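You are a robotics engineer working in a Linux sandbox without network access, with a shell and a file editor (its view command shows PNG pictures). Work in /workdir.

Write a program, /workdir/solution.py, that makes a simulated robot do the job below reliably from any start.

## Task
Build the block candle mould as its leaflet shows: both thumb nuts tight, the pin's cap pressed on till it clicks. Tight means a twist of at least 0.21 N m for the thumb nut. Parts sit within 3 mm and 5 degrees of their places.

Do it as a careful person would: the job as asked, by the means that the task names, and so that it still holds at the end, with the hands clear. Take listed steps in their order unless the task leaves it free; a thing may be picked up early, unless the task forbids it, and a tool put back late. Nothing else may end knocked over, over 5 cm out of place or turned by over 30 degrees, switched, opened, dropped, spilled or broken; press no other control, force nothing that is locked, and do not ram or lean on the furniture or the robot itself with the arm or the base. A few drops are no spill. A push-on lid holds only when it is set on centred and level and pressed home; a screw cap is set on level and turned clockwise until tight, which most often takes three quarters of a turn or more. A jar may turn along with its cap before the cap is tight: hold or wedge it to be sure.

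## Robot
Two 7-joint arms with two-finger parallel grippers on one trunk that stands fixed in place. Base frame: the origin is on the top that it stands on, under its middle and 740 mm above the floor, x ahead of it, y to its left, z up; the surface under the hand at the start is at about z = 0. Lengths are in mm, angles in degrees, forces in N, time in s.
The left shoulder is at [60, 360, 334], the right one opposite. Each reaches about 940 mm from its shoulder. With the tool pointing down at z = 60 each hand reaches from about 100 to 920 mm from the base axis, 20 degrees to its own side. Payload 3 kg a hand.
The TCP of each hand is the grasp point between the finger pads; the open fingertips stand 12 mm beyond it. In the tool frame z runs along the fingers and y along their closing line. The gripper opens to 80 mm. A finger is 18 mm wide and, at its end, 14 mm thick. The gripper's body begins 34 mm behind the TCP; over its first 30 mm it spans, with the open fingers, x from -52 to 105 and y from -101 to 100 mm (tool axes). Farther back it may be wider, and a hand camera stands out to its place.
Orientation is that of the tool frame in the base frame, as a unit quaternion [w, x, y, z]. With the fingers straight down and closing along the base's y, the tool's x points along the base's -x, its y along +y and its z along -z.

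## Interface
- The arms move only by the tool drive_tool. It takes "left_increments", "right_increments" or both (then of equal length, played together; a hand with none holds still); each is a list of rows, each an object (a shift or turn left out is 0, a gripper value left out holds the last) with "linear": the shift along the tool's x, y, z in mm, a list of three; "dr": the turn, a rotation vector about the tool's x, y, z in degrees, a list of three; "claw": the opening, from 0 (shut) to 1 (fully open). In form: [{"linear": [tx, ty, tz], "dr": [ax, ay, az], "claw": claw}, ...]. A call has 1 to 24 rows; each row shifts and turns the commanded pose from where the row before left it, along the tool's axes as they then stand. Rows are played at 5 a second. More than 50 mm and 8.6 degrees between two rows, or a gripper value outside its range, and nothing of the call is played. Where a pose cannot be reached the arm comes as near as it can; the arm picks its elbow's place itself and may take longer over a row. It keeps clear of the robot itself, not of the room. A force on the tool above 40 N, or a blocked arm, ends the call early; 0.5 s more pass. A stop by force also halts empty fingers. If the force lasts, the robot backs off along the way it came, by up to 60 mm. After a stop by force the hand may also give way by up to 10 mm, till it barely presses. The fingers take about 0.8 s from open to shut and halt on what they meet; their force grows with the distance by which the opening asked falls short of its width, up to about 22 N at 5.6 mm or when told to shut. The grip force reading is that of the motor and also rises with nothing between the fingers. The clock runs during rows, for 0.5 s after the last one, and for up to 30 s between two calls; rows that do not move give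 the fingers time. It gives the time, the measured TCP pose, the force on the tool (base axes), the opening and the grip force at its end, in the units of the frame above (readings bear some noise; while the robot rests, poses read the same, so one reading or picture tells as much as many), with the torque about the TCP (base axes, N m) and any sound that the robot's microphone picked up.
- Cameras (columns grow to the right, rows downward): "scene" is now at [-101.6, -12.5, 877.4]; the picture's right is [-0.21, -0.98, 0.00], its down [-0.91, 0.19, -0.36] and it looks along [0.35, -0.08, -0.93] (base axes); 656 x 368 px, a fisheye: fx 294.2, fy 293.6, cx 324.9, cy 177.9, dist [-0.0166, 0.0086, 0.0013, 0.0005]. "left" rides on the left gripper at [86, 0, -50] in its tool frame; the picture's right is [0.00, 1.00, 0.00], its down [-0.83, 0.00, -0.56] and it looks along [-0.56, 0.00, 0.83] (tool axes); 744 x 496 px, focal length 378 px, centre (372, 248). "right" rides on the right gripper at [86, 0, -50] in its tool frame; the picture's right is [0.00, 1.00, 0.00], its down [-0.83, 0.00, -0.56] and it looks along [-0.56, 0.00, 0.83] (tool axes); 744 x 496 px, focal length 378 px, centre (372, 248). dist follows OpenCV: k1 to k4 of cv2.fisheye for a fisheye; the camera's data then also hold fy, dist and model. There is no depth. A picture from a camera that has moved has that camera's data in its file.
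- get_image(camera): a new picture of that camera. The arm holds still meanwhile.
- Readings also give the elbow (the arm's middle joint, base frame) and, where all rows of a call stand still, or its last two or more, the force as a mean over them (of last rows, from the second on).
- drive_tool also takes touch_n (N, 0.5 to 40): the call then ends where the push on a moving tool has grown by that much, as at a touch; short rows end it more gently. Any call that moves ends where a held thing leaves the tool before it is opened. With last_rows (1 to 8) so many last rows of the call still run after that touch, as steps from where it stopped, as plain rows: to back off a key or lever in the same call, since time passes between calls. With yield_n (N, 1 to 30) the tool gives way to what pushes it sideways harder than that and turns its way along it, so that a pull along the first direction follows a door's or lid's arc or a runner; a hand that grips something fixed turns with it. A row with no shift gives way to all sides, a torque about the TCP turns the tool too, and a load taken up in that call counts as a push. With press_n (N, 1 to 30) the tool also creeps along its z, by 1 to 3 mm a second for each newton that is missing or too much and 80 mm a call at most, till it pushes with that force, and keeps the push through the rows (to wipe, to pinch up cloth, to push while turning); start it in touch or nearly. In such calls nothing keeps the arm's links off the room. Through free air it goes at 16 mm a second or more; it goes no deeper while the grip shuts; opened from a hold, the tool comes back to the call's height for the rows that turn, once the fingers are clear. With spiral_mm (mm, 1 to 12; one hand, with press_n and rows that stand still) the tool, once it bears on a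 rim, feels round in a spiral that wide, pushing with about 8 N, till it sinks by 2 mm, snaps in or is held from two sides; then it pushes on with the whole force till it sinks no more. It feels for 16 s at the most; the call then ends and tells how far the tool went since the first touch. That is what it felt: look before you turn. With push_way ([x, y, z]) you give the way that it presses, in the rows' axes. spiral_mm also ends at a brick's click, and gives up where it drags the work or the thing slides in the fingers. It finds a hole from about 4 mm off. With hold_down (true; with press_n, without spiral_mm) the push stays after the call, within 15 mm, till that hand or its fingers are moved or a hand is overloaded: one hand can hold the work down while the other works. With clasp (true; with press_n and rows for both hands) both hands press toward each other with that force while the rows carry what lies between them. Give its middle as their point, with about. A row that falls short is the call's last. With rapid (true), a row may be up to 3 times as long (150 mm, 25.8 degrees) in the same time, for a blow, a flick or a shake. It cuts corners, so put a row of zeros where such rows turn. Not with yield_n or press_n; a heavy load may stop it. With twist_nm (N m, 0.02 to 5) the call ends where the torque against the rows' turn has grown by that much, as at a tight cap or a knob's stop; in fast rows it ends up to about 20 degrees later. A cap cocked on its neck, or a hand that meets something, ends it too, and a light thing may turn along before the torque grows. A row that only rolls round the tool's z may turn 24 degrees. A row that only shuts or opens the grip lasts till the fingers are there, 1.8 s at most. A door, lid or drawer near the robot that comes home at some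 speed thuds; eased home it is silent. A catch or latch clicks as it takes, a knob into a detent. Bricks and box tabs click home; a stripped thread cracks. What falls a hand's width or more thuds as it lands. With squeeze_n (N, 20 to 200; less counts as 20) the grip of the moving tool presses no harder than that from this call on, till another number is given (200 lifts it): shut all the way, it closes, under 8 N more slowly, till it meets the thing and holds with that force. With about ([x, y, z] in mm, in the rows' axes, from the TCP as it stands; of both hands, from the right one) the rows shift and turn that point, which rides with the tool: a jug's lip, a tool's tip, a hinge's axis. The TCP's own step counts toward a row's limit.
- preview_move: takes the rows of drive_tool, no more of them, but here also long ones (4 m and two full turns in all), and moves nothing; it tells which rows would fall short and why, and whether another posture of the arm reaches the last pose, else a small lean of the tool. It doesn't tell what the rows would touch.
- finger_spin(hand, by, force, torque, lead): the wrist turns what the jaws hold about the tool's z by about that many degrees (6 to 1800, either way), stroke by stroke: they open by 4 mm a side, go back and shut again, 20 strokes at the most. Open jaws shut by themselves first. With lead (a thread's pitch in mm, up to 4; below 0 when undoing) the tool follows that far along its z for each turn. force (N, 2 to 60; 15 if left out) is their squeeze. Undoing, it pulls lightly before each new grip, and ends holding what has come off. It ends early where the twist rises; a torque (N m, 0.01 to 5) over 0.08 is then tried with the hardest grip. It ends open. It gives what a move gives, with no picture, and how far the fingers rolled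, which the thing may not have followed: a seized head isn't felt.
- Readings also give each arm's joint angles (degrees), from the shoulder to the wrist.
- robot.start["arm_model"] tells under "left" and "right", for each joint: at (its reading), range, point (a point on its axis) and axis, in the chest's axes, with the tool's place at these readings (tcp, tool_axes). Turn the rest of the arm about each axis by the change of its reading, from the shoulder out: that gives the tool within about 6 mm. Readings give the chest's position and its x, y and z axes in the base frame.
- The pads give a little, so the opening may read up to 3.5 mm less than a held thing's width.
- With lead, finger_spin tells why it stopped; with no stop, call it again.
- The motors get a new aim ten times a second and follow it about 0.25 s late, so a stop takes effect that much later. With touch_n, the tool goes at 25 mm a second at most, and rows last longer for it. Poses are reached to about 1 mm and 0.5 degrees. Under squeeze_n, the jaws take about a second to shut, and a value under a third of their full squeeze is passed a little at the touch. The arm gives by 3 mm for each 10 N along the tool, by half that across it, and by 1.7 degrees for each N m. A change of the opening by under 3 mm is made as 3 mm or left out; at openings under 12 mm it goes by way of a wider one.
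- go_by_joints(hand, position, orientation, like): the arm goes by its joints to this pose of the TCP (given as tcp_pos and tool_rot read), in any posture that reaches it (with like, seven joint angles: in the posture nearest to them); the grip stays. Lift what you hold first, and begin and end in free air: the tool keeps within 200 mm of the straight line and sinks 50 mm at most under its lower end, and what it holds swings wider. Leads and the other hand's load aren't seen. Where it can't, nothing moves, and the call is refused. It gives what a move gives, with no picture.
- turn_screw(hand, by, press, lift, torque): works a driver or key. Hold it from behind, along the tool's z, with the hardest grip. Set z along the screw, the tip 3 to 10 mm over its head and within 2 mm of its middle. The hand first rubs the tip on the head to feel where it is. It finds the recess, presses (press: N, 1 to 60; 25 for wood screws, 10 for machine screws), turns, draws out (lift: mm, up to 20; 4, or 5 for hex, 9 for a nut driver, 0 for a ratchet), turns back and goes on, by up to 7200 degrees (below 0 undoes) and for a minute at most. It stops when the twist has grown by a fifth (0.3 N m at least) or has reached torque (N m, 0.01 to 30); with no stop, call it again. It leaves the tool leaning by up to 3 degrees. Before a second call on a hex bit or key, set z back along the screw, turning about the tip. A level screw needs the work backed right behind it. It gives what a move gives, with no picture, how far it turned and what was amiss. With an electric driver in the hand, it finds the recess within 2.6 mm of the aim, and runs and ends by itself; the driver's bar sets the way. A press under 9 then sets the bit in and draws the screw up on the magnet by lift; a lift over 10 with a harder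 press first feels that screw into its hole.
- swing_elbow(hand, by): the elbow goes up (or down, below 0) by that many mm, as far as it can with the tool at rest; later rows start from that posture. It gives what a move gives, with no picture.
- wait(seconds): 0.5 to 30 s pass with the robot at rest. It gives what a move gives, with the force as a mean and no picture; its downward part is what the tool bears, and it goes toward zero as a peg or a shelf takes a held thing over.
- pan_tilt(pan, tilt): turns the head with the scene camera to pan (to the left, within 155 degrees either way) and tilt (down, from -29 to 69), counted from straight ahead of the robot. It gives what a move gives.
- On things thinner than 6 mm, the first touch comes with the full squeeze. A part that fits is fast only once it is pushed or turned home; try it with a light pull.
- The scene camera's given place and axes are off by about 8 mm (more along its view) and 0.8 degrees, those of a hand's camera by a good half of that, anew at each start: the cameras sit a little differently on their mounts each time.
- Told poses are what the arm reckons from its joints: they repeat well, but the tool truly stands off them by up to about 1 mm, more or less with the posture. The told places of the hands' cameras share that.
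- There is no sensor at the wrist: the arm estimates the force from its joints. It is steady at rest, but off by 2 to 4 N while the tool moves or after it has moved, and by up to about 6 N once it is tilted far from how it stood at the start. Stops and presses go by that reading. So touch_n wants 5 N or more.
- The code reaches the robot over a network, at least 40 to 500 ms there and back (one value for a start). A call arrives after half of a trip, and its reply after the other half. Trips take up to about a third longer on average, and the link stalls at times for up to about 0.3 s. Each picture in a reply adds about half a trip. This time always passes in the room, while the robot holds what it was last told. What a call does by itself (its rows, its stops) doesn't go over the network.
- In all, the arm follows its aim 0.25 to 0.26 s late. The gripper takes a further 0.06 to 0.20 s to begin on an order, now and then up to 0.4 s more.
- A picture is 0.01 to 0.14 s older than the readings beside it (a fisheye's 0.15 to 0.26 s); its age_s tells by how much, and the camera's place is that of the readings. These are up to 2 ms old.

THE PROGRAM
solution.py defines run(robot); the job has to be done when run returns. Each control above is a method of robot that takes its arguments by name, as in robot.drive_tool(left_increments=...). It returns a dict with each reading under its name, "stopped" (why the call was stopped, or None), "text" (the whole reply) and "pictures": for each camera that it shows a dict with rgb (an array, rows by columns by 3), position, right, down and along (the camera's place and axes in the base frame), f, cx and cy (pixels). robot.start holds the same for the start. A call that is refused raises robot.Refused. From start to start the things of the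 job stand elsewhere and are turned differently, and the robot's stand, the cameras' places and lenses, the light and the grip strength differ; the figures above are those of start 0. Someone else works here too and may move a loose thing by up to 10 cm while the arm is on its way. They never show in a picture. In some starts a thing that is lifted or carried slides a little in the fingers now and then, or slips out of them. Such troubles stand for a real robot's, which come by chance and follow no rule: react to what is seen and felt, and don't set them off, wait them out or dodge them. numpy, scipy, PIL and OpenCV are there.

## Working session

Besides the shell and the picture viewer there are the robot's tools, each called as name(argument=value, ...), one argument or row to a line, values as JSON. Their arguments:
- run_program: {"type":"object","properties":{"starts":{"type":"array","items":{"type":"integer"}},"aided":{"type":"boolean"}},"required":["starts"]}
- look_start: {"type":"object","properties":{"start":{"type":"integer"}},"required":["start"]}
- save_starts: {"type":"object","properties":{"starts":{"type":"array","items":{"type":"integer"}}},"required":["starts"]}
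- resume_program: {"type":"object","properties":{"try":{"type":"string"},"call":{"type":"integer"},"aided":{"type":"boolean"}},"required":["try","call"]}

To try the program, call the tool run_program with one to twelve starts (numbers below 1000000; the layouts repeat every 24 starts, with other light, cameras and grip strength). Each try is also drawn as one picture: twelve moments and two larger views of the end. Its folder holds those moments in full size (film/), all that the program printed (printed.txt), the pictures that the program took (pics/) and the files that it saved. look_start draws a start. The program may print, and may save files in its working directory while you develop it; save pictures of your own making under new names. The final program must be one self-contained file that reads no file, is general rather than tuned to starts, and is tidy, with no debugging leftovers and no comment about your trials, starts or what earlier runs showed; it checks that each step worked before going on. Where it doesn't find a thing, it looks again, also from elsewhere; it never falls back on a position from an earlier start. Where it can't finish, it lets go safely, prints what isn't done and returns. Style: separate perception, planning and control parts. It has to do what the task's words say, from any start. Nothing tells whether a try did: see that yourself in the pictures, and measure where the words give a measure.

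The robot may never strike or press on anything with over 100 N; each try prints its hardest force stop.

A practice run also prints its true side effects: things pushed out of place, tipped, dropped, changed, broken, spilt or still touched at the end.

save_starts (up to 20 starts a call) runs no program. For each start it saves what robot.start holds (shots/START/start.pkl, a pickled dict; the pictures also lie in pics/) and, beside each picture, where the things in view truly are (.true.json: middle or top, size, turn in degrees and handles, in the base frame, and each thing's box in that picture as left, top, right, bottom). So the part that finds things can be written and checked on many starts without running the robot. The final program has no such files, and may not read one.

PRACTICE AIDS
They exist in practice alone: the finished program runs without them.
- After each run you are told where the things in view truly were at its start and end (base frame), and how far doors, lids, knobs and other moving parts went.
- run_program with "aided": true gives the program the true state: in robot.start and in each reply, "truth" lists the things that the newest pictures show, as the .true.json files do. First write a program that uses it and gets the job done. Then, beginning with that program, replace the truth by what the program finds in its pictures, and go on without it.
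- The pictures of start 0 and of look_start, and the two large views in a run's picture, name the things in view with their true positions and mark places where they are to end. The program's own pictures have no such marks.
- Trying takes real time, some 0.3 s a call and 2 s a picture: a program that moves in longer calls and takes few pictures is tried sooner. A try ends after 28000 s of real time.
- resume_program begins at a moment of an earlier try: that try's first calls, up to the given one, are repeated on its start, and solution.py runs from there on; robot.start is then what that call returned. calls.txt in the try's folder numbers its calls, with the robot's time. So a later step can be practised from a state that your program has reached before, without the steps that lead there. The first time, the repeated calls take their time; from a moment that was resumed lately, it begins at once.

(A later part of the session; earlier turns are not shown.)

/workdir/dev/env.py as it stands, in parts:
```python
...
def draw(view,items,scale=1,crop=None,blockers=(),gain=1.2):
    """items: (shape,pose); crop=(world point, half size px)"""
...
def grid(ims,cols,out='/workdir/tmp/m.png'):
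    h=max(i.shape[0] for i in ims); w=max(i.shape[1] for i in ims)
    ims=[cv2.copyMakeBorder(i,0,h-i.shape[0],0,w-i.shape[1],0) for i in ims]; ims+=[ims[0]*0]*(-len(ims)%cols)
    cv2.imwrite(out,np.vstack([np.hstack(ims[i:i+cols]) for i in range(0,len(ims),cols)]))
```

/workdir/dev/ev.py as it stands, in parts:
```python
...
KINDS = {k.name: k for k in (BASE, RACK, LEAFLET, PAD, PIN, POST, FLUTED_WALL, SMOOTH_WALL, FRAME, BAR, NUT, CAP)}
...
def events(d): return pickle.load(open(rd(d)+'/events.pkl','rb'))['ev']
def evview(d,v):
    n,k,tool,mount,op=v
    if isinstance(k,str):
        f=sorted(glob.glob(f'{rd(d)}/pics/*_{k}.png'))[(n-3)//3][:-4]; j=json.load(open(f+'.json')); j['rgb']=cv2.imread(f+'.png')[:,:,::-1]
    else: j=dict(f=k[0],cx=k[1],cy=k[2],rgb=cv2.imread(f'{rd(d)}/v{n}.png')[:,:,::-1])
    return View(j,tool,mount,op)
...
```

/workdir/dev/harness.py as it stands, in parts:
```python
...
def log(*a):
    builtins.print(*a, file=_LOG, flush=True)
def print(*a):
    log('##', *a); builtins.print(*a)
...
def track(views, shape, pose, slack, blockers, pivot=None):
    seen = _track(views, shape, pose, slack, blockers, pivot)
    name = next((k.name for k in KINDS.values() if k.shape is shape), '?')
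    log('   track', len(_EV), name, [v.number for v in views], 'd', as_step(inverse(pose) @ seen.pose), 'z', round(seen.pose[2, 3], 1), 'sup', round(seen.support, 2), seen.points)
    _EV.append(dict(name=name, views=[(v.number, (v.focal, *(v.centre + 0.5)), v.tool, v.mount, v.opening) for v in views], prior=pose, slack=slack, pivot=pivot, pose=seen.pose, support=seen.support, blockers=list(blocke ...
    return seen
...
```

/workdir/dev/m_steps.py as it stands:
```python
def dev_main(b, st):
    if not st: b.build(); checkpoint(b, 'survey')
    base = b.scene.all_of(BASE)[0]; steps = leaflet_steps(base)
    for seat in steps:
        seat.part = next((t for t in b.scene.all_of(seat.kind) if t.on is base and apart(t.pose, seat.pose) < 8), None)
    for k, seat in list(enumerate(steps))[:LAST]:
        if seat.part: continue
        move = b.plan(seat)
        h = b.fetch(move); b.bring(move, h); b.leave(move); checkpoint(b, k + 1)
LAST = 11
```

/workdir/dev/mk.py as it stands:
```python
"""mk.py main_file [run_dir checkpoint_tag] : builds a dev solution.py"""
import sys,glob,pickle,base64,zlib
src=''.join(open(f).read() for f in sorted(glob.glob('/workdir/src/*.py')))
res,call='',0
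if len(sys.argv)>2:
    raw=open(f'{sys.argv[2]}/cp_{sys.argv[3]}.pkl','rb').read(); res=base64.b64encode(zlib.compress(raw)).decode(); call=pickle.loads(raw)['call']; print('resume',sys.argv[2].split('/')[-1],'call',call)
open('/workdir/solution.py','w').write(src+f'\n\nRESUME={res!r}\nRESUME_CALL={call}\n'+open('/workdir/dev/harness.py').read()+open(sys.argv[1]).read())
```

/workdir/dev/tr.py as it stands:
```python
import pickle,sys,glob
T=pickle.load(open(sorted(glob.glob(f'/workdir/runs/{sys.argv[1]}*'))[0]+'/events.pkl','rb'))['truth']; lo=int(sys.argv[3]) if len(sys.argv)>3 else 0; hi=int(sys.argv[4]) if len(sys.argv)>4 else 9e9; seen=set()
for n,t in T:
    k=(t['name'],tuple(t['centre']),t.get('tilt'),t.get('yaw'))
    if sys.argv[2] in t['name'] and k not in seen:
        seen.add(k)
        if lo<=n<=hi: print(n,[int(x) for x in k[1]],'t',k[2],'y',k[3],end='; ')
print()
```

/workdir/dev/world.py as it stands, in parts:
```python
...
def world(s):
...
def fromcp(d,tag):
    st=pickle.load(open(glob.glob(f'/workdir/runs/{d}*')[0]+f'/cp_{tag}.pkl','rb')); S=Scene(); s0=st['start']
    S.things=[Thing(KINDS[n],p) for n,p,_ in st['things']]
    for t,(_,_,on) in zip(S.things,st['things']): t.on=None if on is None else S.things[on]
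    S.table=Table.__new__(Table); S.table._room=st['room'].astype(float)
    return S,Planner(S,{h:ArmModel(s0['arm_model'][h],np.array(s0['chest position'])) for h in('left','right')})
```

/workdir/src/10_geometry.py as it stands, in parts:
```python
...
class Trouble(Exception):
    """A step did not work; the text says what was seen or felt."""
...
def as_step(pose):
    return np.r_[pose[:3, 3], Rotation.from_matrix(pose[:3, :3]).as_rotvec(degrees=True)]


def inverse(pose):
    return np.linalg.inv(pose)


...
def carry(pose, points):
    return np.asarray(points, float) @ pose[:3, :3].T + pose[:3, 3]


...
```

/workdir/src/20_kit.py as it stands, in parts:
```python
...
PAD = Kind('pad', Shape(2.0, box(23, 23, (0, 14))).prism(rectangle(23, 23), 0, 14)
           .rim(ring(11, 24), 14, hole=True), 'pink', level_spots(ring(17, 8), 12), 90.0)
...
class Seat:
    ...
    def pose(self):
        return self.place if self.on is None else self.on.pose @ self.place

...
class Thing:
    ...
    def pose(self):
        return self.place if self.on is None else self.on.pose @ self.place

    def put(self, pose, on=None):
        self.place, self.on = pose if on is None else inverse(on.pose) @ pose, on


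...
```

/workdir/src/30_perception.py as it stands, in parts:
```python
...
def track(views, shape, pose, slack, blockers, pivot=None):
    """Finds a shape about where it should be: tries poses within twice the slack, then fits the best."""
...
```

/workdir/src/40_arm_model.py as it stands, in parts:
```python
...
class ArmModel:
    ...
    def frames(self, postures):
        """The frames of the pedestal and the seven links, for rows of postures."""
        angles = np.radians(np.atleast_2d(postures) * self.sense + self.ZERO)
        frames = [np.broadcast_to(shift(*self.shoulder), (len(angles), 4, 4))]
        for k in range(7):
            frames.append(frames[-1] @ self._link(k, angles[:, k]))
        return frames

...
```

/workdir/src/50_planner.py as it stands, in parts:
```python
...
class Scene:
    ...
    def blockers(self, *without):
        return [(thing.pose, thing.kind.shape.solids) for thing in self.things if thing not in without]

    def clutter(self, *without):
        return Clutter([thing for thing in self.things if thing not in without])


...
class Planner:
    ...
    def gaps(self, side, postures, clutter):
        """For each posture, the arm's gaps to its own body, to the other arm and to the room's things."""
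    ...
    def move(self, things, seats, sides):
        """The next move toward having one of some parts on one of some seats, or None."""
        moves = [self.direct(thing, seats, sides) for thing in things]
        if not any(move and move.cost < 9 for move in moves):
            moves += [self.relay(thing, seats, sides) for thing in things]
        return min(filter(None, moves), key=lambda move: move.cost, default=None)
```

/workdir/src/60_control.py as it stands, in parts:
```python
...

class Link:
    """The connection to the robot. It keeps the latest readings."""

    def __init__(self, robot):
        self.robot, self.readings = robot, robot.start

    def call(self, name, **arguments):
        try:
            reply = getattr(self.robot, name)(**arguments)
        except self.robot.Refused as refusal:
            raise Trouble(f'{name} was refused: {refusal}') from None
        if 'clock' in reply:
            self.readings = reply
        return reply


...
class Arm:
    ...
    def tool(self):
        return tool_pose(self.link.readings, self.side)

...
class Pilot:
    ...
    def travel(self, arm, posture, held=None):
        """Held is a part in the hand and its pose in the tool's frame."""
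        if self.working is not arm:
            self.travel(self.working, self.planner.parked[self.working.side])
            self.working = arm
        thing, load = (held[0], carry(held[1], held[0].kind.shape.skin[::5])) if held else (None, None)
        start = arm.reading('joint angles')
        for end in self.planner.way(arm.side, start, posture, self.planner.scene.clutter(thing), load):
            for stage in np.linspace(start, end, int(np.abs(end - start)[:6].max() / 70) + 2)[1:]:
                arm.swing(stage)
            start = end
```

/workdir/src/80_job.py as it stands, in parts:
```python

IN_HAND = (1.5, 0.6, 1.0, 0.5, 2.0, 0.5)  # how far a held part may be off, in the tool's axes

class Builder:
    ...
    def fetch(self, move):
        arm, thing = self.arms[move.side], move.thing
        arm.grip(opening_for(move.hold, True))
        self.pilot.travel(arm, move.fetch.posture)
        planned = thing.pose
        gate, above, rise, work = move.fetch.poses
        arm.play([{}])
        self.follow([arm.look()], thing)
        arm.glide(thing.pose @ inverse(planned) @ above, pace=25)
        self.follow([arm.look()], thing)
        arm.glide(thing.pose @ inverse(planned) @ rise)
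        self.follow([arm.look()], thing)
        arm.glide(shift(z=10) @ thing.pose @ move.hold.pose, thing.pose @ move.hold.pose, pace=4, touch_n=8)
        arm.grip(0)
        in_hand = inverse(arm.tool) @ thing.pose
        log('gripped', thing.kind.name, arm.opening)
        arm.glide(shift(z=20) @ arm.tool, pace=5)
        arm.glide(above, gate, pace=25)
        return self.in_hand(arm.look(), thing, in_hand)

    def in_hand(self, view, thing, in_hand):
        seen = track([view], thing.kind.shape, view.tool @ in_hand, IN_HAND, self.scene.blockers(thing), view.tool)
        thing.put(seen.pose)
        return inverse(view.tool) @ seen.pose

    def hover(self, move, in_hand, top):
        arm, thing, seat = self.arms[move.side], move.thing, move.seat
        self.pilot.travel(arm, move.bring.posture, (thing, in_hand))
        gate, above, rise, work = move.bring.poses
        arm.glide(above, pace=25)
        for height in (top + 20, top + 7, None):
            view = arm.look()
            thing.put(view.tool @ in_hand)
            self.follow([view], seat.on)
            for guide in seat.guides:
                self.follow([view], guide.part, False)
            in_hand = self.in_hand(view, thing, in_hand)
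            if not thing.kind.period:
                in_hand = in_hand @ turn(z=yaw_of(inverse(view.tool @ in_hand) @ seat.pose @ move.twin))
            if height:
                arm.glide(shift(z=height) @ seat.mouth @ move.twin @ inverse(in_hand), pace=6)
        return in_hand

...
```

View /workdir/tmp/m.png

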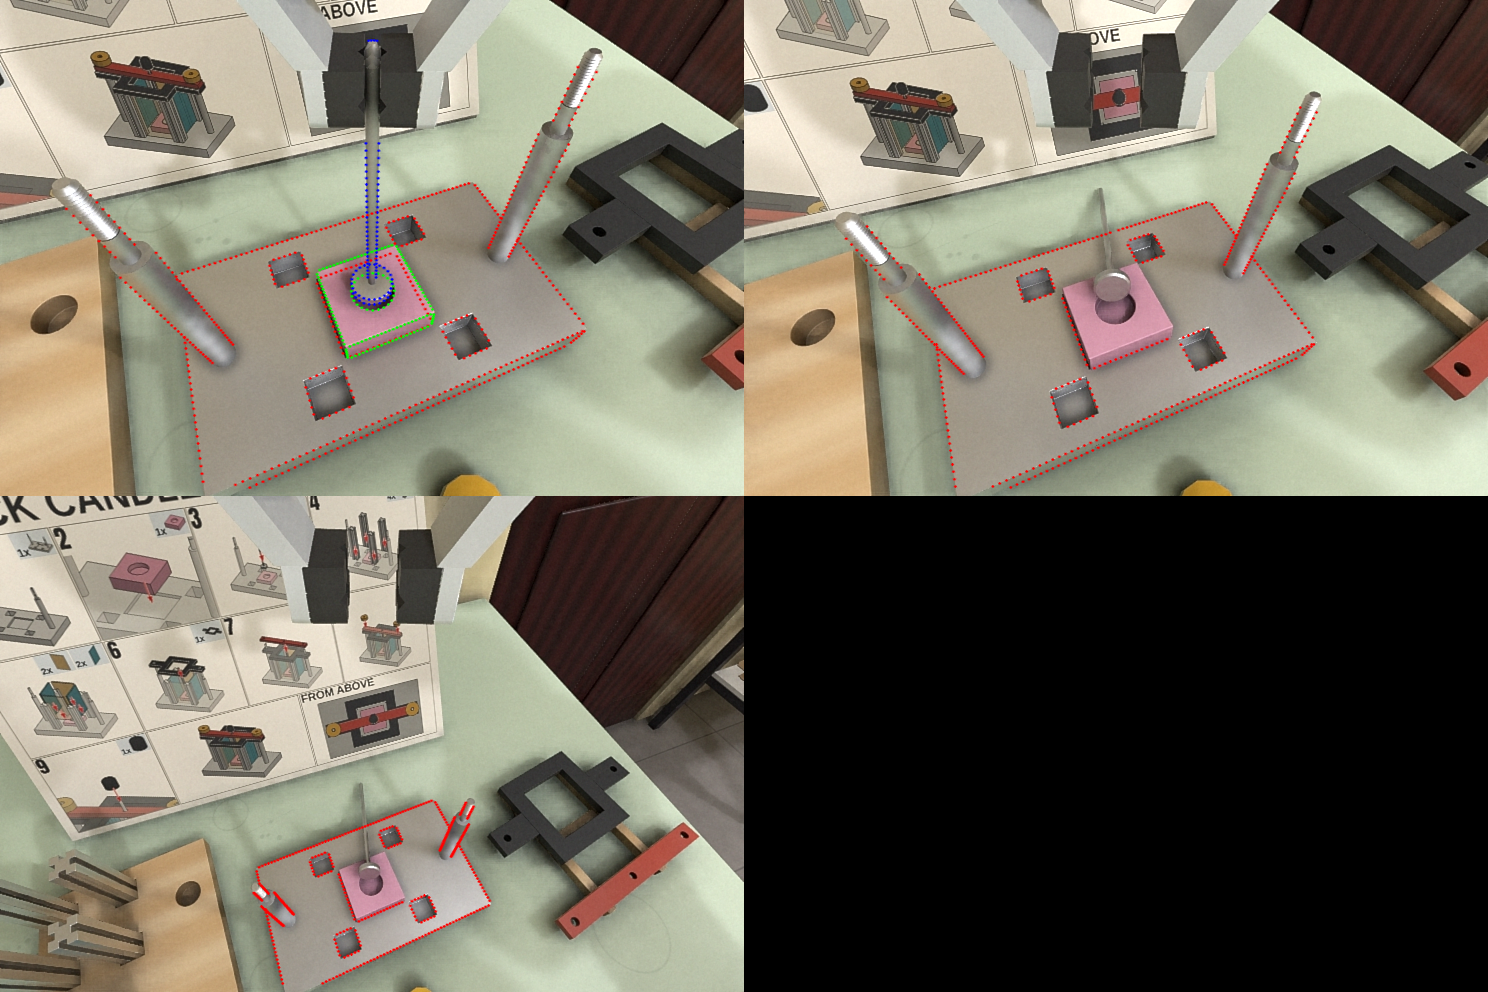

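```bash
cd /workdir; python3 dev/tr.py 015 pad 40 240; python3 dev/tr.py 014 pad 40 240; awk '/checkpoint 1 /{exit} {print}' runs/018_start2/log.txt | cut -c1-220
```

```text
59 [167, -218, 7] t 0 y -83.0; 60 [166, -218, 27] t 0 y -83.0; 61 [193, -184, 318] t 0 y -82.0; 62 [193, -184, 317] t 0 y -82.0; 63 [356, -62, 337] t 14 y -72.0; 64 [367, -88, 303] t 11 y -79.0; 65 [384, -113, 317] t 0 y -89.0; 66 [384, -113, 90] t 0 y -89.0; 68 [383, -113, 51] t 4 y -89.0; 70 [384, -112, 37] t 5 y -89.0; 73 [384, -112, 36] t 5 y -89.0; 74 [383, -112, 34] t 5 y -89.0; 75 [383, -112, 32] t 5 y -89.0; 76 [383, -113, 30] t 5 y -89.0; 77 [383, -113, 28] t 5 y -89.0; 78 [384, -112, 26] t 5 y -89.0; 128 [383, -112, 26] t 5 y -89.0; 

## plan pad right [15.    0.   19.39] 30 0 4.1
38 55s drive r 2  p [502.  -23.4 292.6] z [-0.65 -0.5 ] F [-0.2 -3.2  2.4] M [ 0.32 -0.28 -0.16] w 62.0   
39 57s go_by r 0  p [502.  -41.8 390.2] z [-0.55 -0.4 ] F [-0.6 -1.3  0.7] M [ 0.02 -0.08  0.03] w 62.0 [  4  38  49  66 -17 128  28]  
40 59s go_by r 0  p [279.8 -34.8 353.1] z [-0.78 -0.36] F [ 0.8 -4.4  1.9] M [ 0.51 -0.09 -0.32] w 62.0 [-27  67  97 111 -12 114  58]  
41 61s go_by r 0  p [ 209.4 -181.2  330.3] z [-0.49 -0.07] F [-0.2 -0.6  1.4] M [ 0.06 -0.22  0.19] w 62.0 [-70  82 123 153 -27 102  84]  
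42 62s drive r 1  p [ 209.5 -181.1  330.3] z [-0.5  -0.07] F [-0.2 -0.6  1.5] M [ 0.05 -0.23  0.12] w 62.0   
43 image right
   track 0 pad [43] d [ 0.97 -0.78  0.02  0.    0.   -0.35] z -0.2 sup 1.0 112
44 66s drive r 12  p [ 210.8 -181.6   79.2] z [-0.5  -0.07] F [ 1.1 -2.   2. ] M [ 0.19 -0.06 -0.04] w 62.0 [-63  42  81 166 -42  50  60]  
45 image right
   track 1 pad [45] d [-0.38  0.48  0.05  0.   -0.01 -0.05] z -0.1 sup 1.0 112
46 70s drive r 8  p [ 181.3 -216.3   38.7] z [-0.49 -0.07] F [ 0.5 -0.1  1.5] M [-0.01  0.04  0.22] w 62.0 [-65 -14 117 171  53  41 -10]  
47 image right
   track 2 pad [47] d [ 0.11 -0.14 -0.14 -0.01 -0.04 -0.21] z -0.3 sup 0.96 112
48 73s drive r 7 {'touch_n': 8} p [ 181.3 -215.8   18.4] z [-0.5  -0.06] F [ 0.3 -0.4  0.8] M [0.   0.14 0.19] w 62.0 [-72 -22 127 168  65  44 -18]  
49 74s drive r 2  p [ 181.3 -215.9   18.5] z [-0.49 -0.06] F [ 0.6 -0.5  1.2] M [0.03 0.05 0.13] w 44.0   
gripped pad 44.0
50 76s drive r 5  p [ 181.6 -216.4   39.6] z [-0.49 -0.06] F [ 1.  -1.1 -0.1] M [-0.01  0.05 -0.14] w 44.0   
51 79s drive r 15  p [ 209.8 -180.   329.3] z [-0.5  -0.07] F [ 0.5 -1.8  0.6] M [ 0.22  0.02 -0.09] w 44.0 [ -8 -52  38 152  31 106   1]  
52 image right
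   track 3 pad [52] d [ 1.96  0.   -1.71 -0.01 -3.49 -0.12] z 308.9 sup 0.91 90
53 82s go_by r 0  p [ 400.1 -111.9  330.1] z [-0.5  -0.01] F [ 0.4 -1.3  0.8] M [0.23 0.04 0.04] w 44.0 [ 25  -5   4 123  14  89  25]  
54 85s drive r 11  p [ 399.2 -111.7  102.5] z [-0.5  -0.01] F [ 0.8 -1.6  2.5] M [ 0.23 -0.25 -0.11] w 44.0 [ 25  16   6 134  15  57  19]  
55 image right
   track 4 base [55] d [ 0.37  0.25 -0.04 -0.02  0.02  0.01] z -0.4 sup 0.94 321
   track 5 pad [55] d [ 0.46 -0.01 -0.86  0.06 -0.02  0.11] z 81.0 sup 0.97 90
56 88s drive r 8  p [ 398.1 -111.7   62.3] z [-0.55 -0.  ] F [ 1.2 -0.6  0.4] M [-0.09  0.12  0.06] w 44.0 [ 24  23   6 131  16  56  17]  
57 image right
   track 6 base [57] d [ 0.14 -0.11  0.25 -0.05  0.   -0.01] z -0.1 sup 0.92 282
   track 7 pad [57] d [-0.18  0.02 -0.24 -0.03  0.75 -0.04] z 41.4 sup 0.97 90
58 90s drive r 4  p [ 398.  -111.3   49.8] z [-0.54 -0.01] F [ 0.8 -0.7  0. ] M [ 0.11 -0.01  0.06] w 44.0   
59 image right
   track 8 base [59] d [-0.16  0.03 -0.04  0.   -0.02 -0.01] z -0.2 sup 0.89 236
   track 9 pad [59] d [-0.26 -0.02  0.58 -0.08 -1.26 -0.07] z 29.5 sup 0.82 90
60 92s drive r 5  p [ 399.1 -111.2   43.8] z [-0.55 -0.01] F [ 1.3 -0.6  0.2] M [ 0.09 -0.03  0.04] w 44.0   
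61 94s drive r 5  p [ 398.2 -111.5   43.3] z [-0.56 -0.01] F [ 1.  -0.9  0.6] M [ 0.22 -0.15  0.08] w 44.0   
62 96s drive r 5  p [ 399.3 -112.    43.2] z [-0.56 -0.  ] F [-0.2 -1.7 -0.2] M [ 0.05 -0.01  0.16] w 44.0   
63 97s drive r 5  p [ 398.4 -111.3   43.3] z [-0.56 -0.01] F [ 0.2 -2.1  1. ] M [ 0.17 -0.1   0.01] w 44.0   
64 99s drive r 5  p [ 398.5 -111.3   42.8] z [-0.56 -0.01] F [ 1.3 -0.7  1.1] M [-0.1   0.1   0.08] w 44.0   
65 101s drive r 5  p [ 398.8 -111.2   43.8] z [-0.56 -0.01] F [ 0.9 -0.4  0.6] M [ 0.05 -0.1   0.14] w 44.0   
66 102s drive r 3  p [ 398.6 -111.4   38.4] z [-0.56 -0.01] F [ 0.4 -1.8  0.7] M [ 0.09 -0.12  0.04] w 44.0   
##   probe short 0.0 [ 0.4 -1.8  0.7]
67 103s drive r 1 {'touch_n': 7} p [ 398.9 -111.2   37.3] z [-0.56 -0.01] F [-1.  -2.3  4.5] M [0.23 0.   0.06] w 44.0   
##   down -1.6 [-1.  -2.3  4.5]
68 104s drive r 2  p [ 399.  -111.5   36.6] z [-0.56 -0.01] F [-1.2 -1.7  2.6] M [ 0.12 -0.21  0.01] w 54.0   
69 106s drive r 6  p [ 398.9 -111.5   61. ] z [-0.55 -0.01] F [ 0.3 -0.8  1.7] M [ 0.16 -0.16  0.03] w 54.0   
70 image right
   track 10 base [70] d [0.14 0.19 0.25 0.   0.   0.01] z 0.1 sup 0.92 297
   track 11 pad [70] d [-0.68 -0.04 -0.17 -0.06  0.31  0.22] z 18.9 sup 0.86 112
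71 110s drive r 13  p [ 400.2 -112.1  330.4] z [-0.5  -0.01] F [ 1.6  0.3 -1.5] M [0.   0.25 0.07] w 54.0 [ 25  -5   4 123  14  89  25]  
72 image right
   track 12 base [72] d [-0.76 -0.06 -0.59  0.04 -0.03  0.01] z -0.5 sup 0.9 459
   track 13 pad [72] d [-0.22  0.01 -0.13 -0.01  0.03 -0.04] z 18.2 sup 0.8 112
##   sits [-0.9  -0.03 -0.3  -0.07  0.34  0.17]
```

```bash
cd /workdir; cat dev/dims.py; cat > tmp/a.py <<'E'
exec(open('/workdir/dev/ev.py').read().split("if __name__")[0])
E=events('018'); ims=[]
for i in (2,3,9,11):
    e=E[i]; v=evview('018',e['views'][-1])
    ims.append(draw(v,[(PAD.shape,e['prior']),(PAD.shape,e['pose'])],3,(carry(e['pose'],[0,0,7]),130),()))
grid(ims,2)
E
python3 tmp/a.py
```

```text
exec(open('/workdir/dev/ev.py').read())
def fitdims(pairs,make,p0,names):
    """pairs: list of (view,pose,blockers). per-view pose is free; solves shared shape params"""
    p=np.array(p0,float); poses=[q[1] for q in pairs]
    for it in range(4):
        H=np.eye(len(p))*0.05; g=np.zeros(len(p)); sh=make(p); sup=[]
        for i,(v,_,bl) in enumerate(pairs):
            s=fit([v],sh,poses[i],poses[i],(3,3,3,1,1,1),bl,(2,1.5,1.5)); poses[i]=P=s.pose; sup.append(s.support)
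            eye=carry(inverse(P),v.eye); pts,ways=sh.seen_from(eye); ok=v.sees(carry(P,pts),[*bl,(P,sh.solids)])
            at=v.pixels(carry(P,pts)); ac=unit(v.pixels(carry(P,pts+.1*ways))-at)[:,::-1]*[1,-1]
            off,f=v.edge_offsets(at,ac,1.5); w=ok*f/(1+(off/.4)**2)
            J=[((v.pixels(carry(P@nudge(e*.01),pts))-at)*ac).sum(1)/.01 for e in np.eye(6)]
            for e in np.eye(len(p)):
                q=make(p+e*1e-4).seen_from(eye)[0]
                J.append(((v.pixels(carry(P,q))-at)*ac).sum(1)/1e-4 if len(q)==len(pts) else 0*off)
            J=np.array(J).T; A=J.T*w@J; b=J.T*w@off; K=A[6:,:6]@np.linalg.inv(A[:6,:6]+np.eye(6)*.1)
            H+=A[6:,6:]-K@A[:6,6:]; g+=b[6:]-K@b[:6]
        p=p+np.linalg.solve(H,g)
    print({n:round(x,2) for n,x in zip(names,p)},'sd',(0.3*np.sqrt(np.diag(np.linalg.inv(H)))).round(2),'sup',np.round(np.mean(sup),2)); return poses
def mkbase(p):
    hx,hy,bot,rec,sock,sx,r1,r2=p; S=BASE.shape
    sh=Shape(3.0,box(hx,hy,(bot,BASE_TOP))); sh.solids=np.r_[sh.solids,S.solids[1:]]; sh.prism(rectangle(hx,hy),bot,BASE_TOP).rim(rectangle(rec,rec),BASE_TOP,hole=True)
    for x,y in SOCKETS: sh.rim(rectangle(sock,sock,x,y),BASE_TOP,hole=True)
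    for x in(-sx,sx): sh.rod(r1,BASE_TOP,POST_TOP,x).rod(r2,POST_TOP+2,STUD_TIP-2,x)
    return sh
```

View /workdir/tmp/m.png

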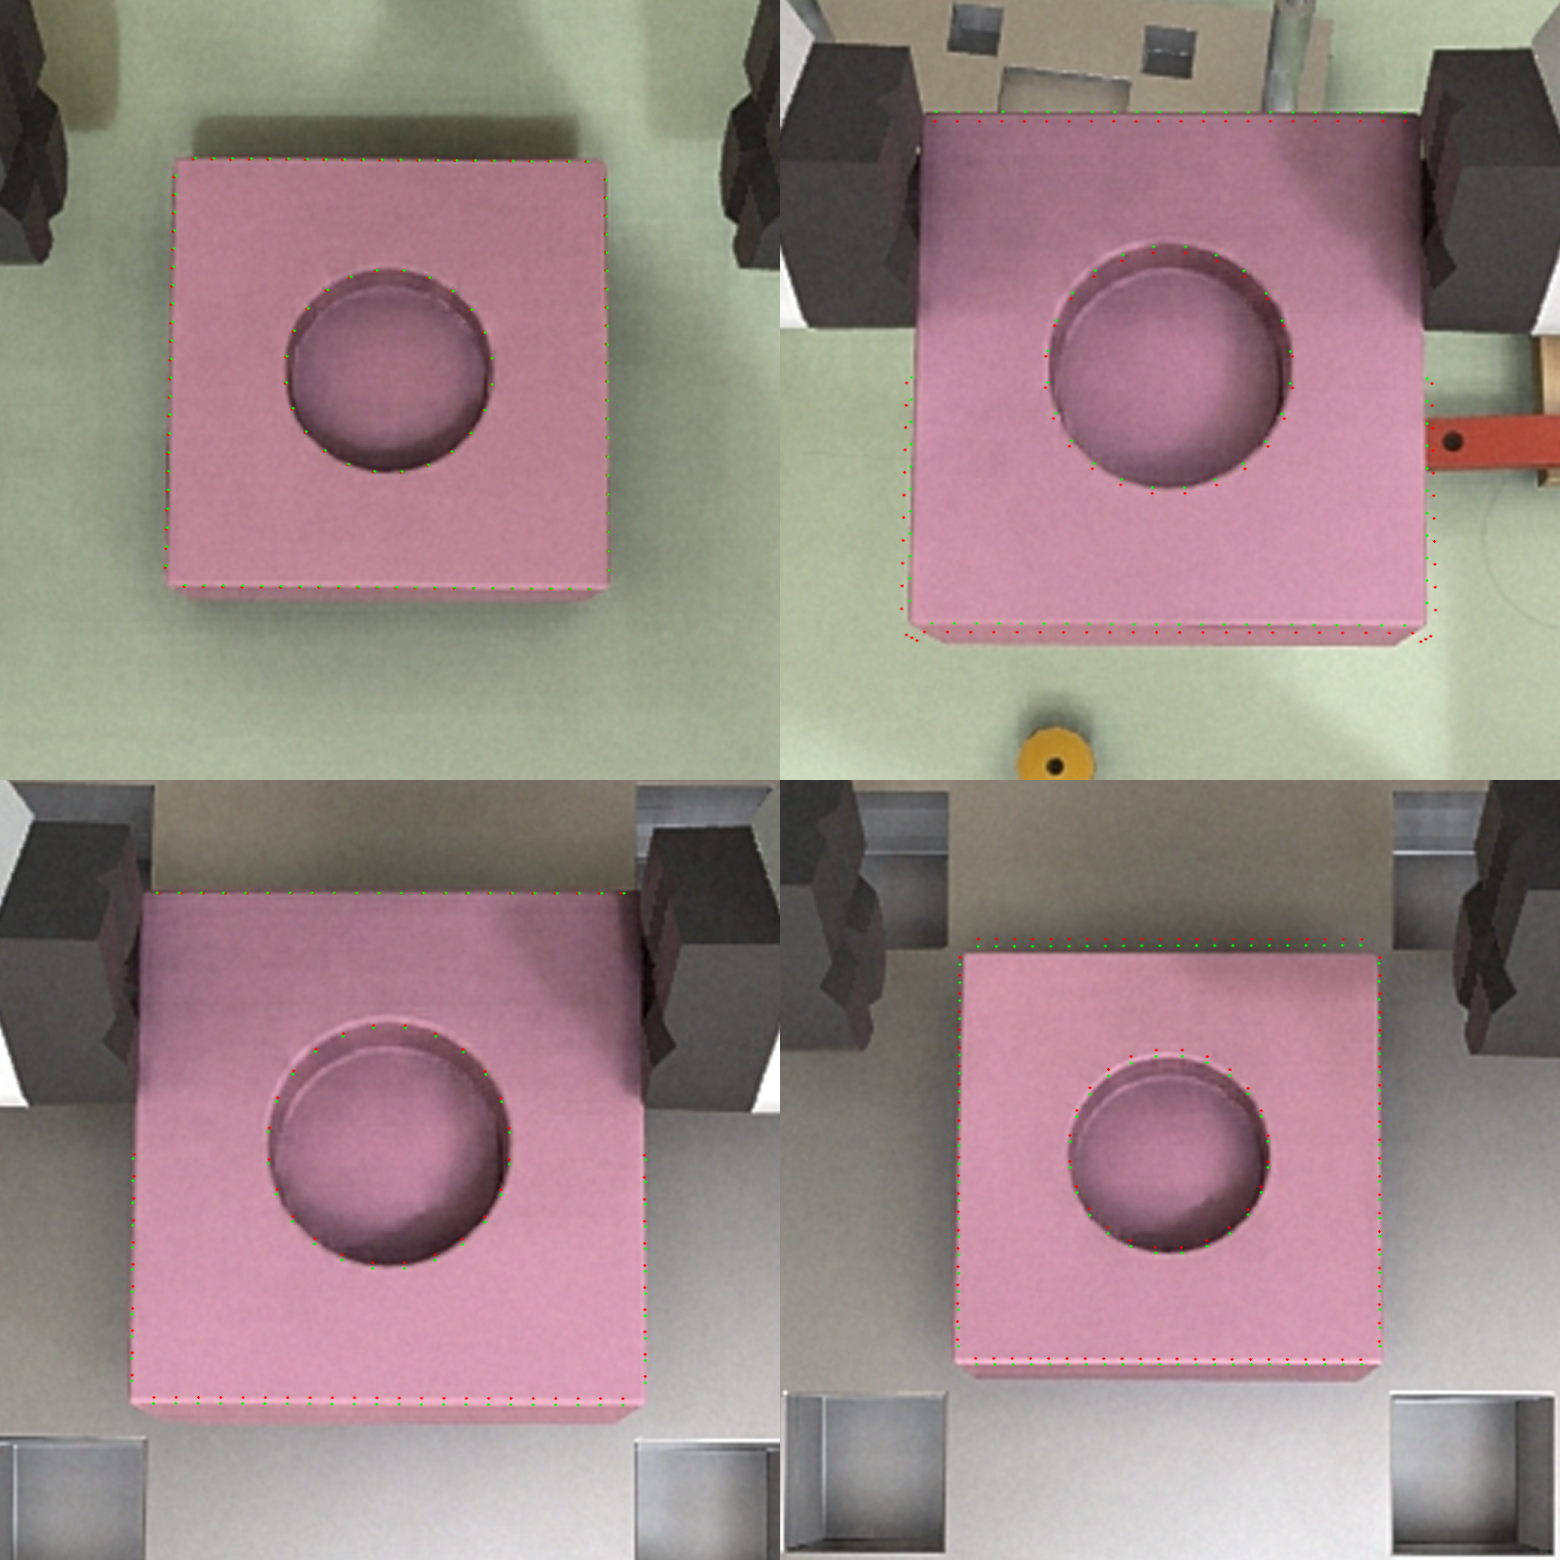

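```bash
cd /workdir; grep gripped runs/018_start2/log.txt; cat > tmp/a.py <<'E'
exec(open('/workdir/dev/ev.py').read().split("if __name__")[0])
E=events('018'); last=None
for i,e in enumerate(E):
    if e['pivot'] is None: continue
    v=evview('018',e['views'][-1]); k=KINDS[e['name']]
    if E[i-1]['name']==e['name'] and E[i-1]['pivot'] is None and E[i-1]['views'][-1][0]!=e['views'][-1][0]:
        h0=inverse(v.tool)@e['prior']; print(e['name'],'pick',h0[:3,3])
    out=[]
    for sl in ((0.5,0.6,0.3,0.5,0.1,0.5),(1.5,0.6,1.0,0.5,2.0,0.5)):
        s=track([v],k.shape,v.tool@h0,sl,e['blockers'],v.tool)
        out+=[as_step(inverse(v.tool)@s.pose@inverse(h0)),round(s.support,2)]
    print('  ',i,*out)
E
python3 tmp/a.py
```

```text
gripped pad 44.0
gripped pin 4.0
gripped post 18.0
gripped post 18.0
gripped post 18.0
gripped post 18.0
gripped fluted wall 3.5
gripped fluted wall 3.5
gripped smooth wall 3.5
pad pick [ 3.66 -0.15 23.72]
   3 [-0.74 -0.29 -0.09  0.1   0.    0.02] 0.72 [-1.09 -0.02  0.33 -0.05 -3.49  0.09] 0.91
   5 [-0.21  0.25 -0.63 -0.03 -0.01  0.03] 0.67 [-1.96 -0.02  0.8  -0.04 -3.49 -0.07] 0.96
   7 [-0.52  0.13 -0.22 -0.04 -0.01  0.08] 0.63 [-2.23  0.    1.12 -0.01 -2.68  0.04] 0.97
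   9 [-0.47  0.2  -0.27 -0.02 -0.01  0.1 ] 0.66 [-1.13 -0.01  0.69  0.02 -3.98  0.13] 0.83
pin pick [  0.24  -0.44 109.95]
   20 [-0.24 -0.22 -0.11 -0.3  -0.    0.  ] 0.91 [-2.21 -0.19  0.39 -0.28  0.93  0.01] 0.95
   23 [-0.05 -0.18  0.01 -0.3  -0.    0.  ] 0.89 [-2.13 -0.18  1.32 -0.31  0.72  0.01] 0.95
   26 [-0.19 -0.17 -0.03 -0.28 -0.01 -0.  ] 0.91 [-0.52 -0.18 -0.37 -0.29  0.18  0.  ] 0.92
   29 [-0.08 -0.18 -0.06 -0.3   0.    0.  ] 0.92 [-0.41 -0.19 -0.26 -0.31  0.26  0.  ] 0.94
post pick [-0.22  0.09 89.51]
   40 [ 0.01 -0.22  0.01 -0.1  -0.04 -0.  ] 0.94 [ 0.46 -0.23 -0.24 -0.11 -0.3   0.03] 0.94
   42 [-0.06 -0.17 -0.01 -0.09  0.    0.21] 0.9 [-0.14 -0.17  0.03 -0.09  0.04  0.21] 0.9
   44 [-0.03 -0.18 -0.06 -0.04  0.01  0.17] 0.88 [-0.01 -0.19 -0.08 -0.08  0.01  0.12] 0.88
   46 [-0.01 -0.2  -0.07 -0.06  0.02  0.16] 0.93 [-0.09 -0.2  -0.03 -0.06  0.06  0.15] 0.92
post pick [ 0.14 -0.26 89.01]
   57 [-0.18  0.15 -0.14 -0.13 -0.    0.19] 0.87 [-0.18  0.16 -0.14 -0.09 -0.    0.23] 0.86
   59 [-0.28  0.22 -0.09 -0.14  0.01  0.04] 0.85 [-0.49  0.22  0.   -0.15  0.12  0.06] 0.88
   61 [-0.15  0.24 -0.14 -0.14  0.02  0.1 ] 0.87 [-0.43  0.23 -0.03 -0.17  0.19  0.07] 0.92
   63 [-0.16  0.25 -0.13 -0.13  0.01  0.1 ] 0.85 [-0.56  0.24  0.04 -0.17  0.21  0.06] 0.89
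post pick [-0.1   0.16 89.26]
   74 [ 0.06 -0.03 -0.01  0.14  0.03  0.04] 0.84 [-0.28 -0.02  0.11  0.18  0.95  0.06] 0.91
   76 [ 0.27  0.01 -0.03  0.14  0.05  0.09] 0.8 [-0.91 -0.02  0.46  0.12  1.21  0.14] 0.9
   78 [0.16 0.05 0.   0.19 0.02 0.21] 0.8 [-0.44  0.06  0.18  0.2   1.03  0.23] 0.86
   80 [ 0.21  0.07 -0.03  0.23  0.03  0.15] 0.86 [-0.42  0.14  0.19  0.24  1.07  0.02] 0.87
post pick [ 0.08 -0.14 89.48]
   91 [-0.03  0.24 -0.24  0.04  0.05  0.04] 0.91 [-0.8   0.25  0.15  0.07  0.45  0.09] 0.93
   93 [-0.06  0.23 -0.27  0.    0.05  0.06] 0.86 [-0.38  0.22 -0.12  0.    0.28  0.09] 0.87
   95 [-0.1   0.23 -0.18  0.03  0.05  0.15] 0.86 [-0.85  0.22  0.16  0.03  0.48  0.21] 0.96
   97 [ 0.04  0.24 -0.13  0.07  0.01  0.22] 0.92 [-0.91  0.24  0.21  0.08  0.54  0.28] 0.98
fluted wall pick [-0.41 -0.08 82.27]
   108 [-0.42  0.21 -0.07  0.04 -0.02  0.07] 0.92 [-0.06  0.21 -0.03  0.04 -0.49  0.08] 0.92
   112 [-0.47  0.19 -0.11 -0.07 -0.01  0.07] 1.0 [-0.43  0.19 -0.19 -0.07 -0.08  0.07] 1.0
   116 [-0.46  0.19 -0.12 -0.08 -0.01  0.07] 0.96 [-0.37  0.19 -0.26 -0.09 -0.1   0.07] 0.96
   120 [-0.49  0.21 -0.11 -0.1  -0.02  0.07] 1.0 [-0.43  0.21 -0.22 -0.1  -0.11  0.07] 1.0
fluted wall pick [-14.81   0.16  82.24]
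   131 [ 0.1  -0.29  0.02  0.02  0.01 -0.06] 0.93 [-0.21 -0.29 -0.18  0.02  0.35 -0.05] 0.98
   135 [ 0.11 -0.32  0.03 -0.06  0.01 -0.06] 0.95 [-0.32 -0.32 -0.1  -0.06  0.43 -0.06] 1.0
   139 [ 0.17 -0.3   0.04 -0.05  0.01 -0.06] 0.95 [-0.3  -0.3  -0.12 -0.05  0.48 -0.06] 1.0
   143 [ 0.11 -0.32  0.01 -0.04  0.01 -0.06] 0.8 [-0.2  -0.19 -0.2   0.31  0.37 -0.04] 0.89
smooth wall pick [-0.06 -0.27 82.  ]
   154 [ 0.03  0.61  0.1   0.19 -0.01  0.23] 0.92 [-0.91  0.86  1.15  0.41  0.35 -0.08] 0.98
```

```bash
cd /workdir; cat > tmp/a.py <<'E'
exec(open('/workdir/dev/ev.py').read().split("if __name__")[0])
E=events('018'); last=None
for sq,sx in ((1,1),(45/46,1),(44/46,1),(44/46,1.01),(44/46,1.02),(45/46,1.01)):
  print(sq,sx)
  for i in (3,5,9):
    e=E[i]; v=evview('018',e['views'][-1]); k=PAD
    if i==3: h0=inverse(v.tool)@e['prior']
    h=h0@np.diag([sx,sq,1,1])
    out=[]
    for sl in ((0.5,0.6,0.3,0.5,0.1,0.5),(1.5,0.6,1.0,0.5,2.0,0.5)):
        s=track([v],k.shape,v.tool@h,sl,e['blockers'],v.tool)
        out+=[as_step(inverse(v.tool)@s.pose@inverse(h)),round(s.support,2)]
    print('  ',i,*out)
print(h0)
E
python3 tmp/a.py
```

```text
1 1
   3 [-0.74 -0.29 -0.09  0.1   0.    0.02] 0.72 [-1.09 -0.02  0.33 -0.05 -3.49  0.09] 0.91
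   5 [-0.21  0.25 -0.63 -0.03 -0.01  0.03] 0.67 [-1.96 -0.02  0.8  -0.04 -3.49 -0.07] 0.96
   9 [-0.47  0.2  -0.27 -0.02 -0.01  0.1 ] 0.66 [-1.13 -0.01  0.69  0.02 -3.98  0.13] 0.83
0.9782608695652174 1
   3 [-0.71  0.   -0.12 -0.    0.    0.09] 0.89 [-0.58  0.01 -0.31 -0.06 -1.16  0.05] 0.93
   5 [-0.64 -0.01 -0.12  0.   -0.02  0.08] 0.77 [-0.53 -0.04 -0.23 -0.04 -1.93  0.02] 0.99
   9 [-0.58 -0.   -0.19 -0.01 -0.03  0.09] 0.84 [-0.69 -0.02  0.02  0.02 -1.33  0.13] 0.99
0.9565217391304348 1
   3 [-0.26 -0.09 -0.65 -0.04  0.02 -0.02] 0.91 [-0.23 -0.12 -0.75 -0.07  0.31 -0.03] 0.92
   5 [-0.12 -0.04 -0.73 -0.03 -0.    0.03] 0.97 [-0.03 -0.07 -0.84 -0.06  0.08  0.02] 0.99
   9 [-0.32  0.06 -0.4  -0.04  0.01  0.15] 0.88 [-0.3   0.05 -0.46 -0.03  0.17  0.09] 0.9
0.9565217391304348 1.01
   3 [-0.77  0.   -0.22 -0.04  0.02  0.09] 0.83 [-0.91 -0.02 -0.23 -0.05  0.58  0.02] 0.84
   5 [-0.79  0.11 -0.18 -0.05  0.01  0.15] 0.89 [-0.77  0.09 -0.22 -0.03  0.15  0.11] 0.88
   9 [-0.83  0.04 -0.01 -0.16  0.03  0.21] 0.87 [-0.99  0.08  0.09 -0.03  0.35  0.18] 0.86
0.9565217391304348 1.02
   3 [-1.16  0.12  0.2  -0.05  0.02  0.14] 0.63 [-1.72  0.21  0.44 -0.03  0.6   0.06] 0.77
   5 [-1.27  0.07  0.24 -0.06  0.03  0.1 ] 0.79 [-1.5   0.11  0.33 -0.04  0.44  0.08] 0.86
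   9 [-1.03  0.08 -0.01 -0.11  0.02  0.17] 0.68 [-1.79 -0.19  0.78 -0.03  0.29  0.03] 0.78
0.9782608695652174 1.01
   3 [-1.1   0.01  0.01 -0.07 -0.    0.04] 0.95 [-1.14  0.01  0.05 -0.07 -0.2   0.04] 0.95
   5 [-1.   -0.01 -0.01 -0.03 -0.04  0.08] 0.9 [-1.07 -0.05  0.13 -0.02 -0.94  0.05] 1.0
   9 [-1.16 -0.02  0.27  0.03 -0.02  0.14] 0.98 [-1.22 -0.02  0.35  0.02 -0.3   0.14] 0.98
[[-0.87  0.    0.5   3.66]
 [ 0.    1.    0.   -0.15]
 [-0.5   0.   -0.87 23.72]
 [ 0.    0.    0.    1.  ]]
```

```bash
cd /workdir; tail -22 runs/018_start2/log.txt | cut -c1-420; cat > tmp/a.py <<'E'
exec(open('/workdir/dev/world.py').read())
S,P=fromcp('018',8); m=P.models['right']
a=np.array([-34,25,109,126,-26,66,-186.]); b=np.array([3,1,57,118,-11,59,-141.])
Q=np.linspace(a,b,8); T=m.frames(Q)[-1]
print(np.c_[T[:,:3,3],T[:,:3,2],P.gaps('right',Q,S.clutter())].round(2)); print(m.limits)
E
python3 tmp/a.py
```

```text
   track 154 smooth wall [319] d [ 0.41  0.27 -1.15 -0.4   0.35  0.07] z 247.4 sup 0.98 53
REFUSED go_by_joints {'hand': 'right', 'position': [360.29683527510304, 114.99926638451453, 337.6893866904014], 'orientation': [0.031854235503579284, 0.9694810442642233, 0.23248970568577124, 0.07099541705615277], 'like': [3.3522357248515213, 1.2457320168949781, 56.96410788211098, 117.67775488223342, -11.055136307945927, 59.18020497620625, -141.21437923854702]} go_by_joints was refused: it found no way there; nothing 
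## ave(move); checkpoint(b, k + 1)
                       ~~~~~~~^^^^^^^^^
  File "solution.py", line 1381, in bring
    in_hand = self.hover(move, in_hand, seat.depth)
  File "solution.py", line 1354, in hover
    self.pilot.travel(arm, move.bring.posture, (thing, in_hand))
    ~~~~~~~~~~~~~~~~~^^^^^^^^^^^^^^^^^^^^^^^^^^^^^^^^^^^^^^^^^^^
  File "solution.py", line 1224, in travel
    arm.swing(stage)
    ~~~~~~~~~^^^^^^^
  File "solution.py", line 1188, in swing
    reply = self.link.call('go_by_joints', hand=self.side, position=pose[:3, 3].tolist(),
                           orientation=quaternion.tolist(), like=posture.tolist())
  File "solution.py", line 1433, in _logged
    r = _call(self, name, **kw)
  File "solution.py", line 1108, in call
    raise Trouble(f'{name} was refused: {refusal}') from None
<run_path>.Trouble: go_by_joints was refused: it found no way there; nothing moved

cpu 49.627232953000004
[[242.44 106.6  328.5   -0.    -0.02  -1.   171.68 117.9   94.  ]
 [254.88 109.49 307.87  -0.01  -0.05  -1.   180.64 106.77  94.  ]
 [269.72 111.02 293.47  -0.    -0.08  -1.   189.46 100.95  94.  ]
 [286.67 111.77 286.13   0.01  -0.1   -1.   194.64  97.99  94.  ]
 [305.19 112.18 286.5    0.04  -0.1   -0.99 200.01  96.16  94.  ]
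 [324.52 112.5  295.     0.07  -0.09  -0.99 200.5   95.02  94.  ]
 [343.79 112.7  311.79   0.11  -0.07  -0.99 200.84  95.72  94.  ]
 [362.1  112.49 336.7    0.15  -0.03  -0.99 200.45 100.81  94.  ]]
[[-164.  164.]
 [ -99.   99.]
 [-164.  164.]
 [   6.  174.]
 [-164.  164.]
 [ -33.  179.]
 [-209.  119.]]
```

```bash
cd /workdir; python3 - <<'E'
import re
p='src/80_job.py'; s=open(p).read()
s=s.replace("IN_HAND = (1.5, 0.6, 1.0, 0.5, 2.0, 0.5)  # how far a held part may be off, in the tool's axes",
"GRIPPED = (0.5, 0.6, 0.3, 0.5, 0.1, 0.5)  # how far a held part may be off, in the tool's axes\nSLID = (3, 0.6, 3, 0.5, 4, 0.5)")
a=s.index("    def in_hand("); b=s.index("    def hover(")
s=s[:a]+'''    def in_hand(self, view, thing, in_hand):
        squash = np.diag([1, self.squash, 1, 1])
        steady, slid = (track([view], thing.kind.shape, view.tool @ squash @ self.taken, slack, self.scene.blockers(thing), view.tool)
                        for slack in (GRIPPED, SLID))
        seen = slid if slid.support > steady.support + 0.2 else steady
        in_hand = inverse(view.tool @ squash) @ seen.pose
        in_hand[:3, :3] = Rotation.from_matrix(in_hand[:3, :3]).as_matrix()
        if seen is slid:
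            print('  slid', as_step(in_hand @ inverse(self.taken)))
            self.taken = in_hand
        thing.put(view.tool @ in_hand)
        return in_hand

'''+s[b:]
s=s.replace("        in_hand = inverse(arm.tool) @ thing.pose\n        log(","        in_hand = self.taken = inverse(arm.tool) @ thing.pose\n        self.squash = arm.opening / move.hold.width if thing.kind is PAD else 1\n        log(")
open(p,'w').write(s)
p='src/60_control.py'; s=open(p).read()
s=s.replace('''            for stage in np.linspace(start, end, int(np.abs(end - start)[:6].max() / 70) + 2)[1:]:
                arm.swing(stage)
            start = end
''','''            for stage in np.linspace(start, end, int(np.abs(end - start)[:6].max() / 70) + 2)[1:]:
                self.swing(arm, start, stage)
                start = stage

    def swing(self, arm, start, end, splits=2):
        """A swing by the joints. One that the robot refuses is made in halves."""
        try:
            arm.swing(end)
        except Refusal:
            if not splits:
                raise
            self.swing(arm, start, (start + end) / 2, splits - 1)
            self.swing(arm, (start + end) / 2, end, splits - 1)
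''')
s=s.replace("raise Trouble(f'{name} was refused","raise Refusal(f'{name} was refused")
s=s.replace('class Link:','class Refusal(Trouble):\n    """The robot would not carry out a call."""\n\n\nclass Link:')
open(p,'w').write(s)
p='dev/harness.py'; s=open(p).read()
s=s.replace("as_step(inverse(pose) @ seen.pose), 'z'","as_step(inverse(pose) @ seen.pose).round(2), 'z'")
open(p,'w').write(s)
E
sed -i 's/^LAST = .*/LAST = 12/' dev/m_steps.py; python3 dev/mk.py dev/m_steps.py runs/013_start2 survey
```

```text
resume 013_start2 call 37
```

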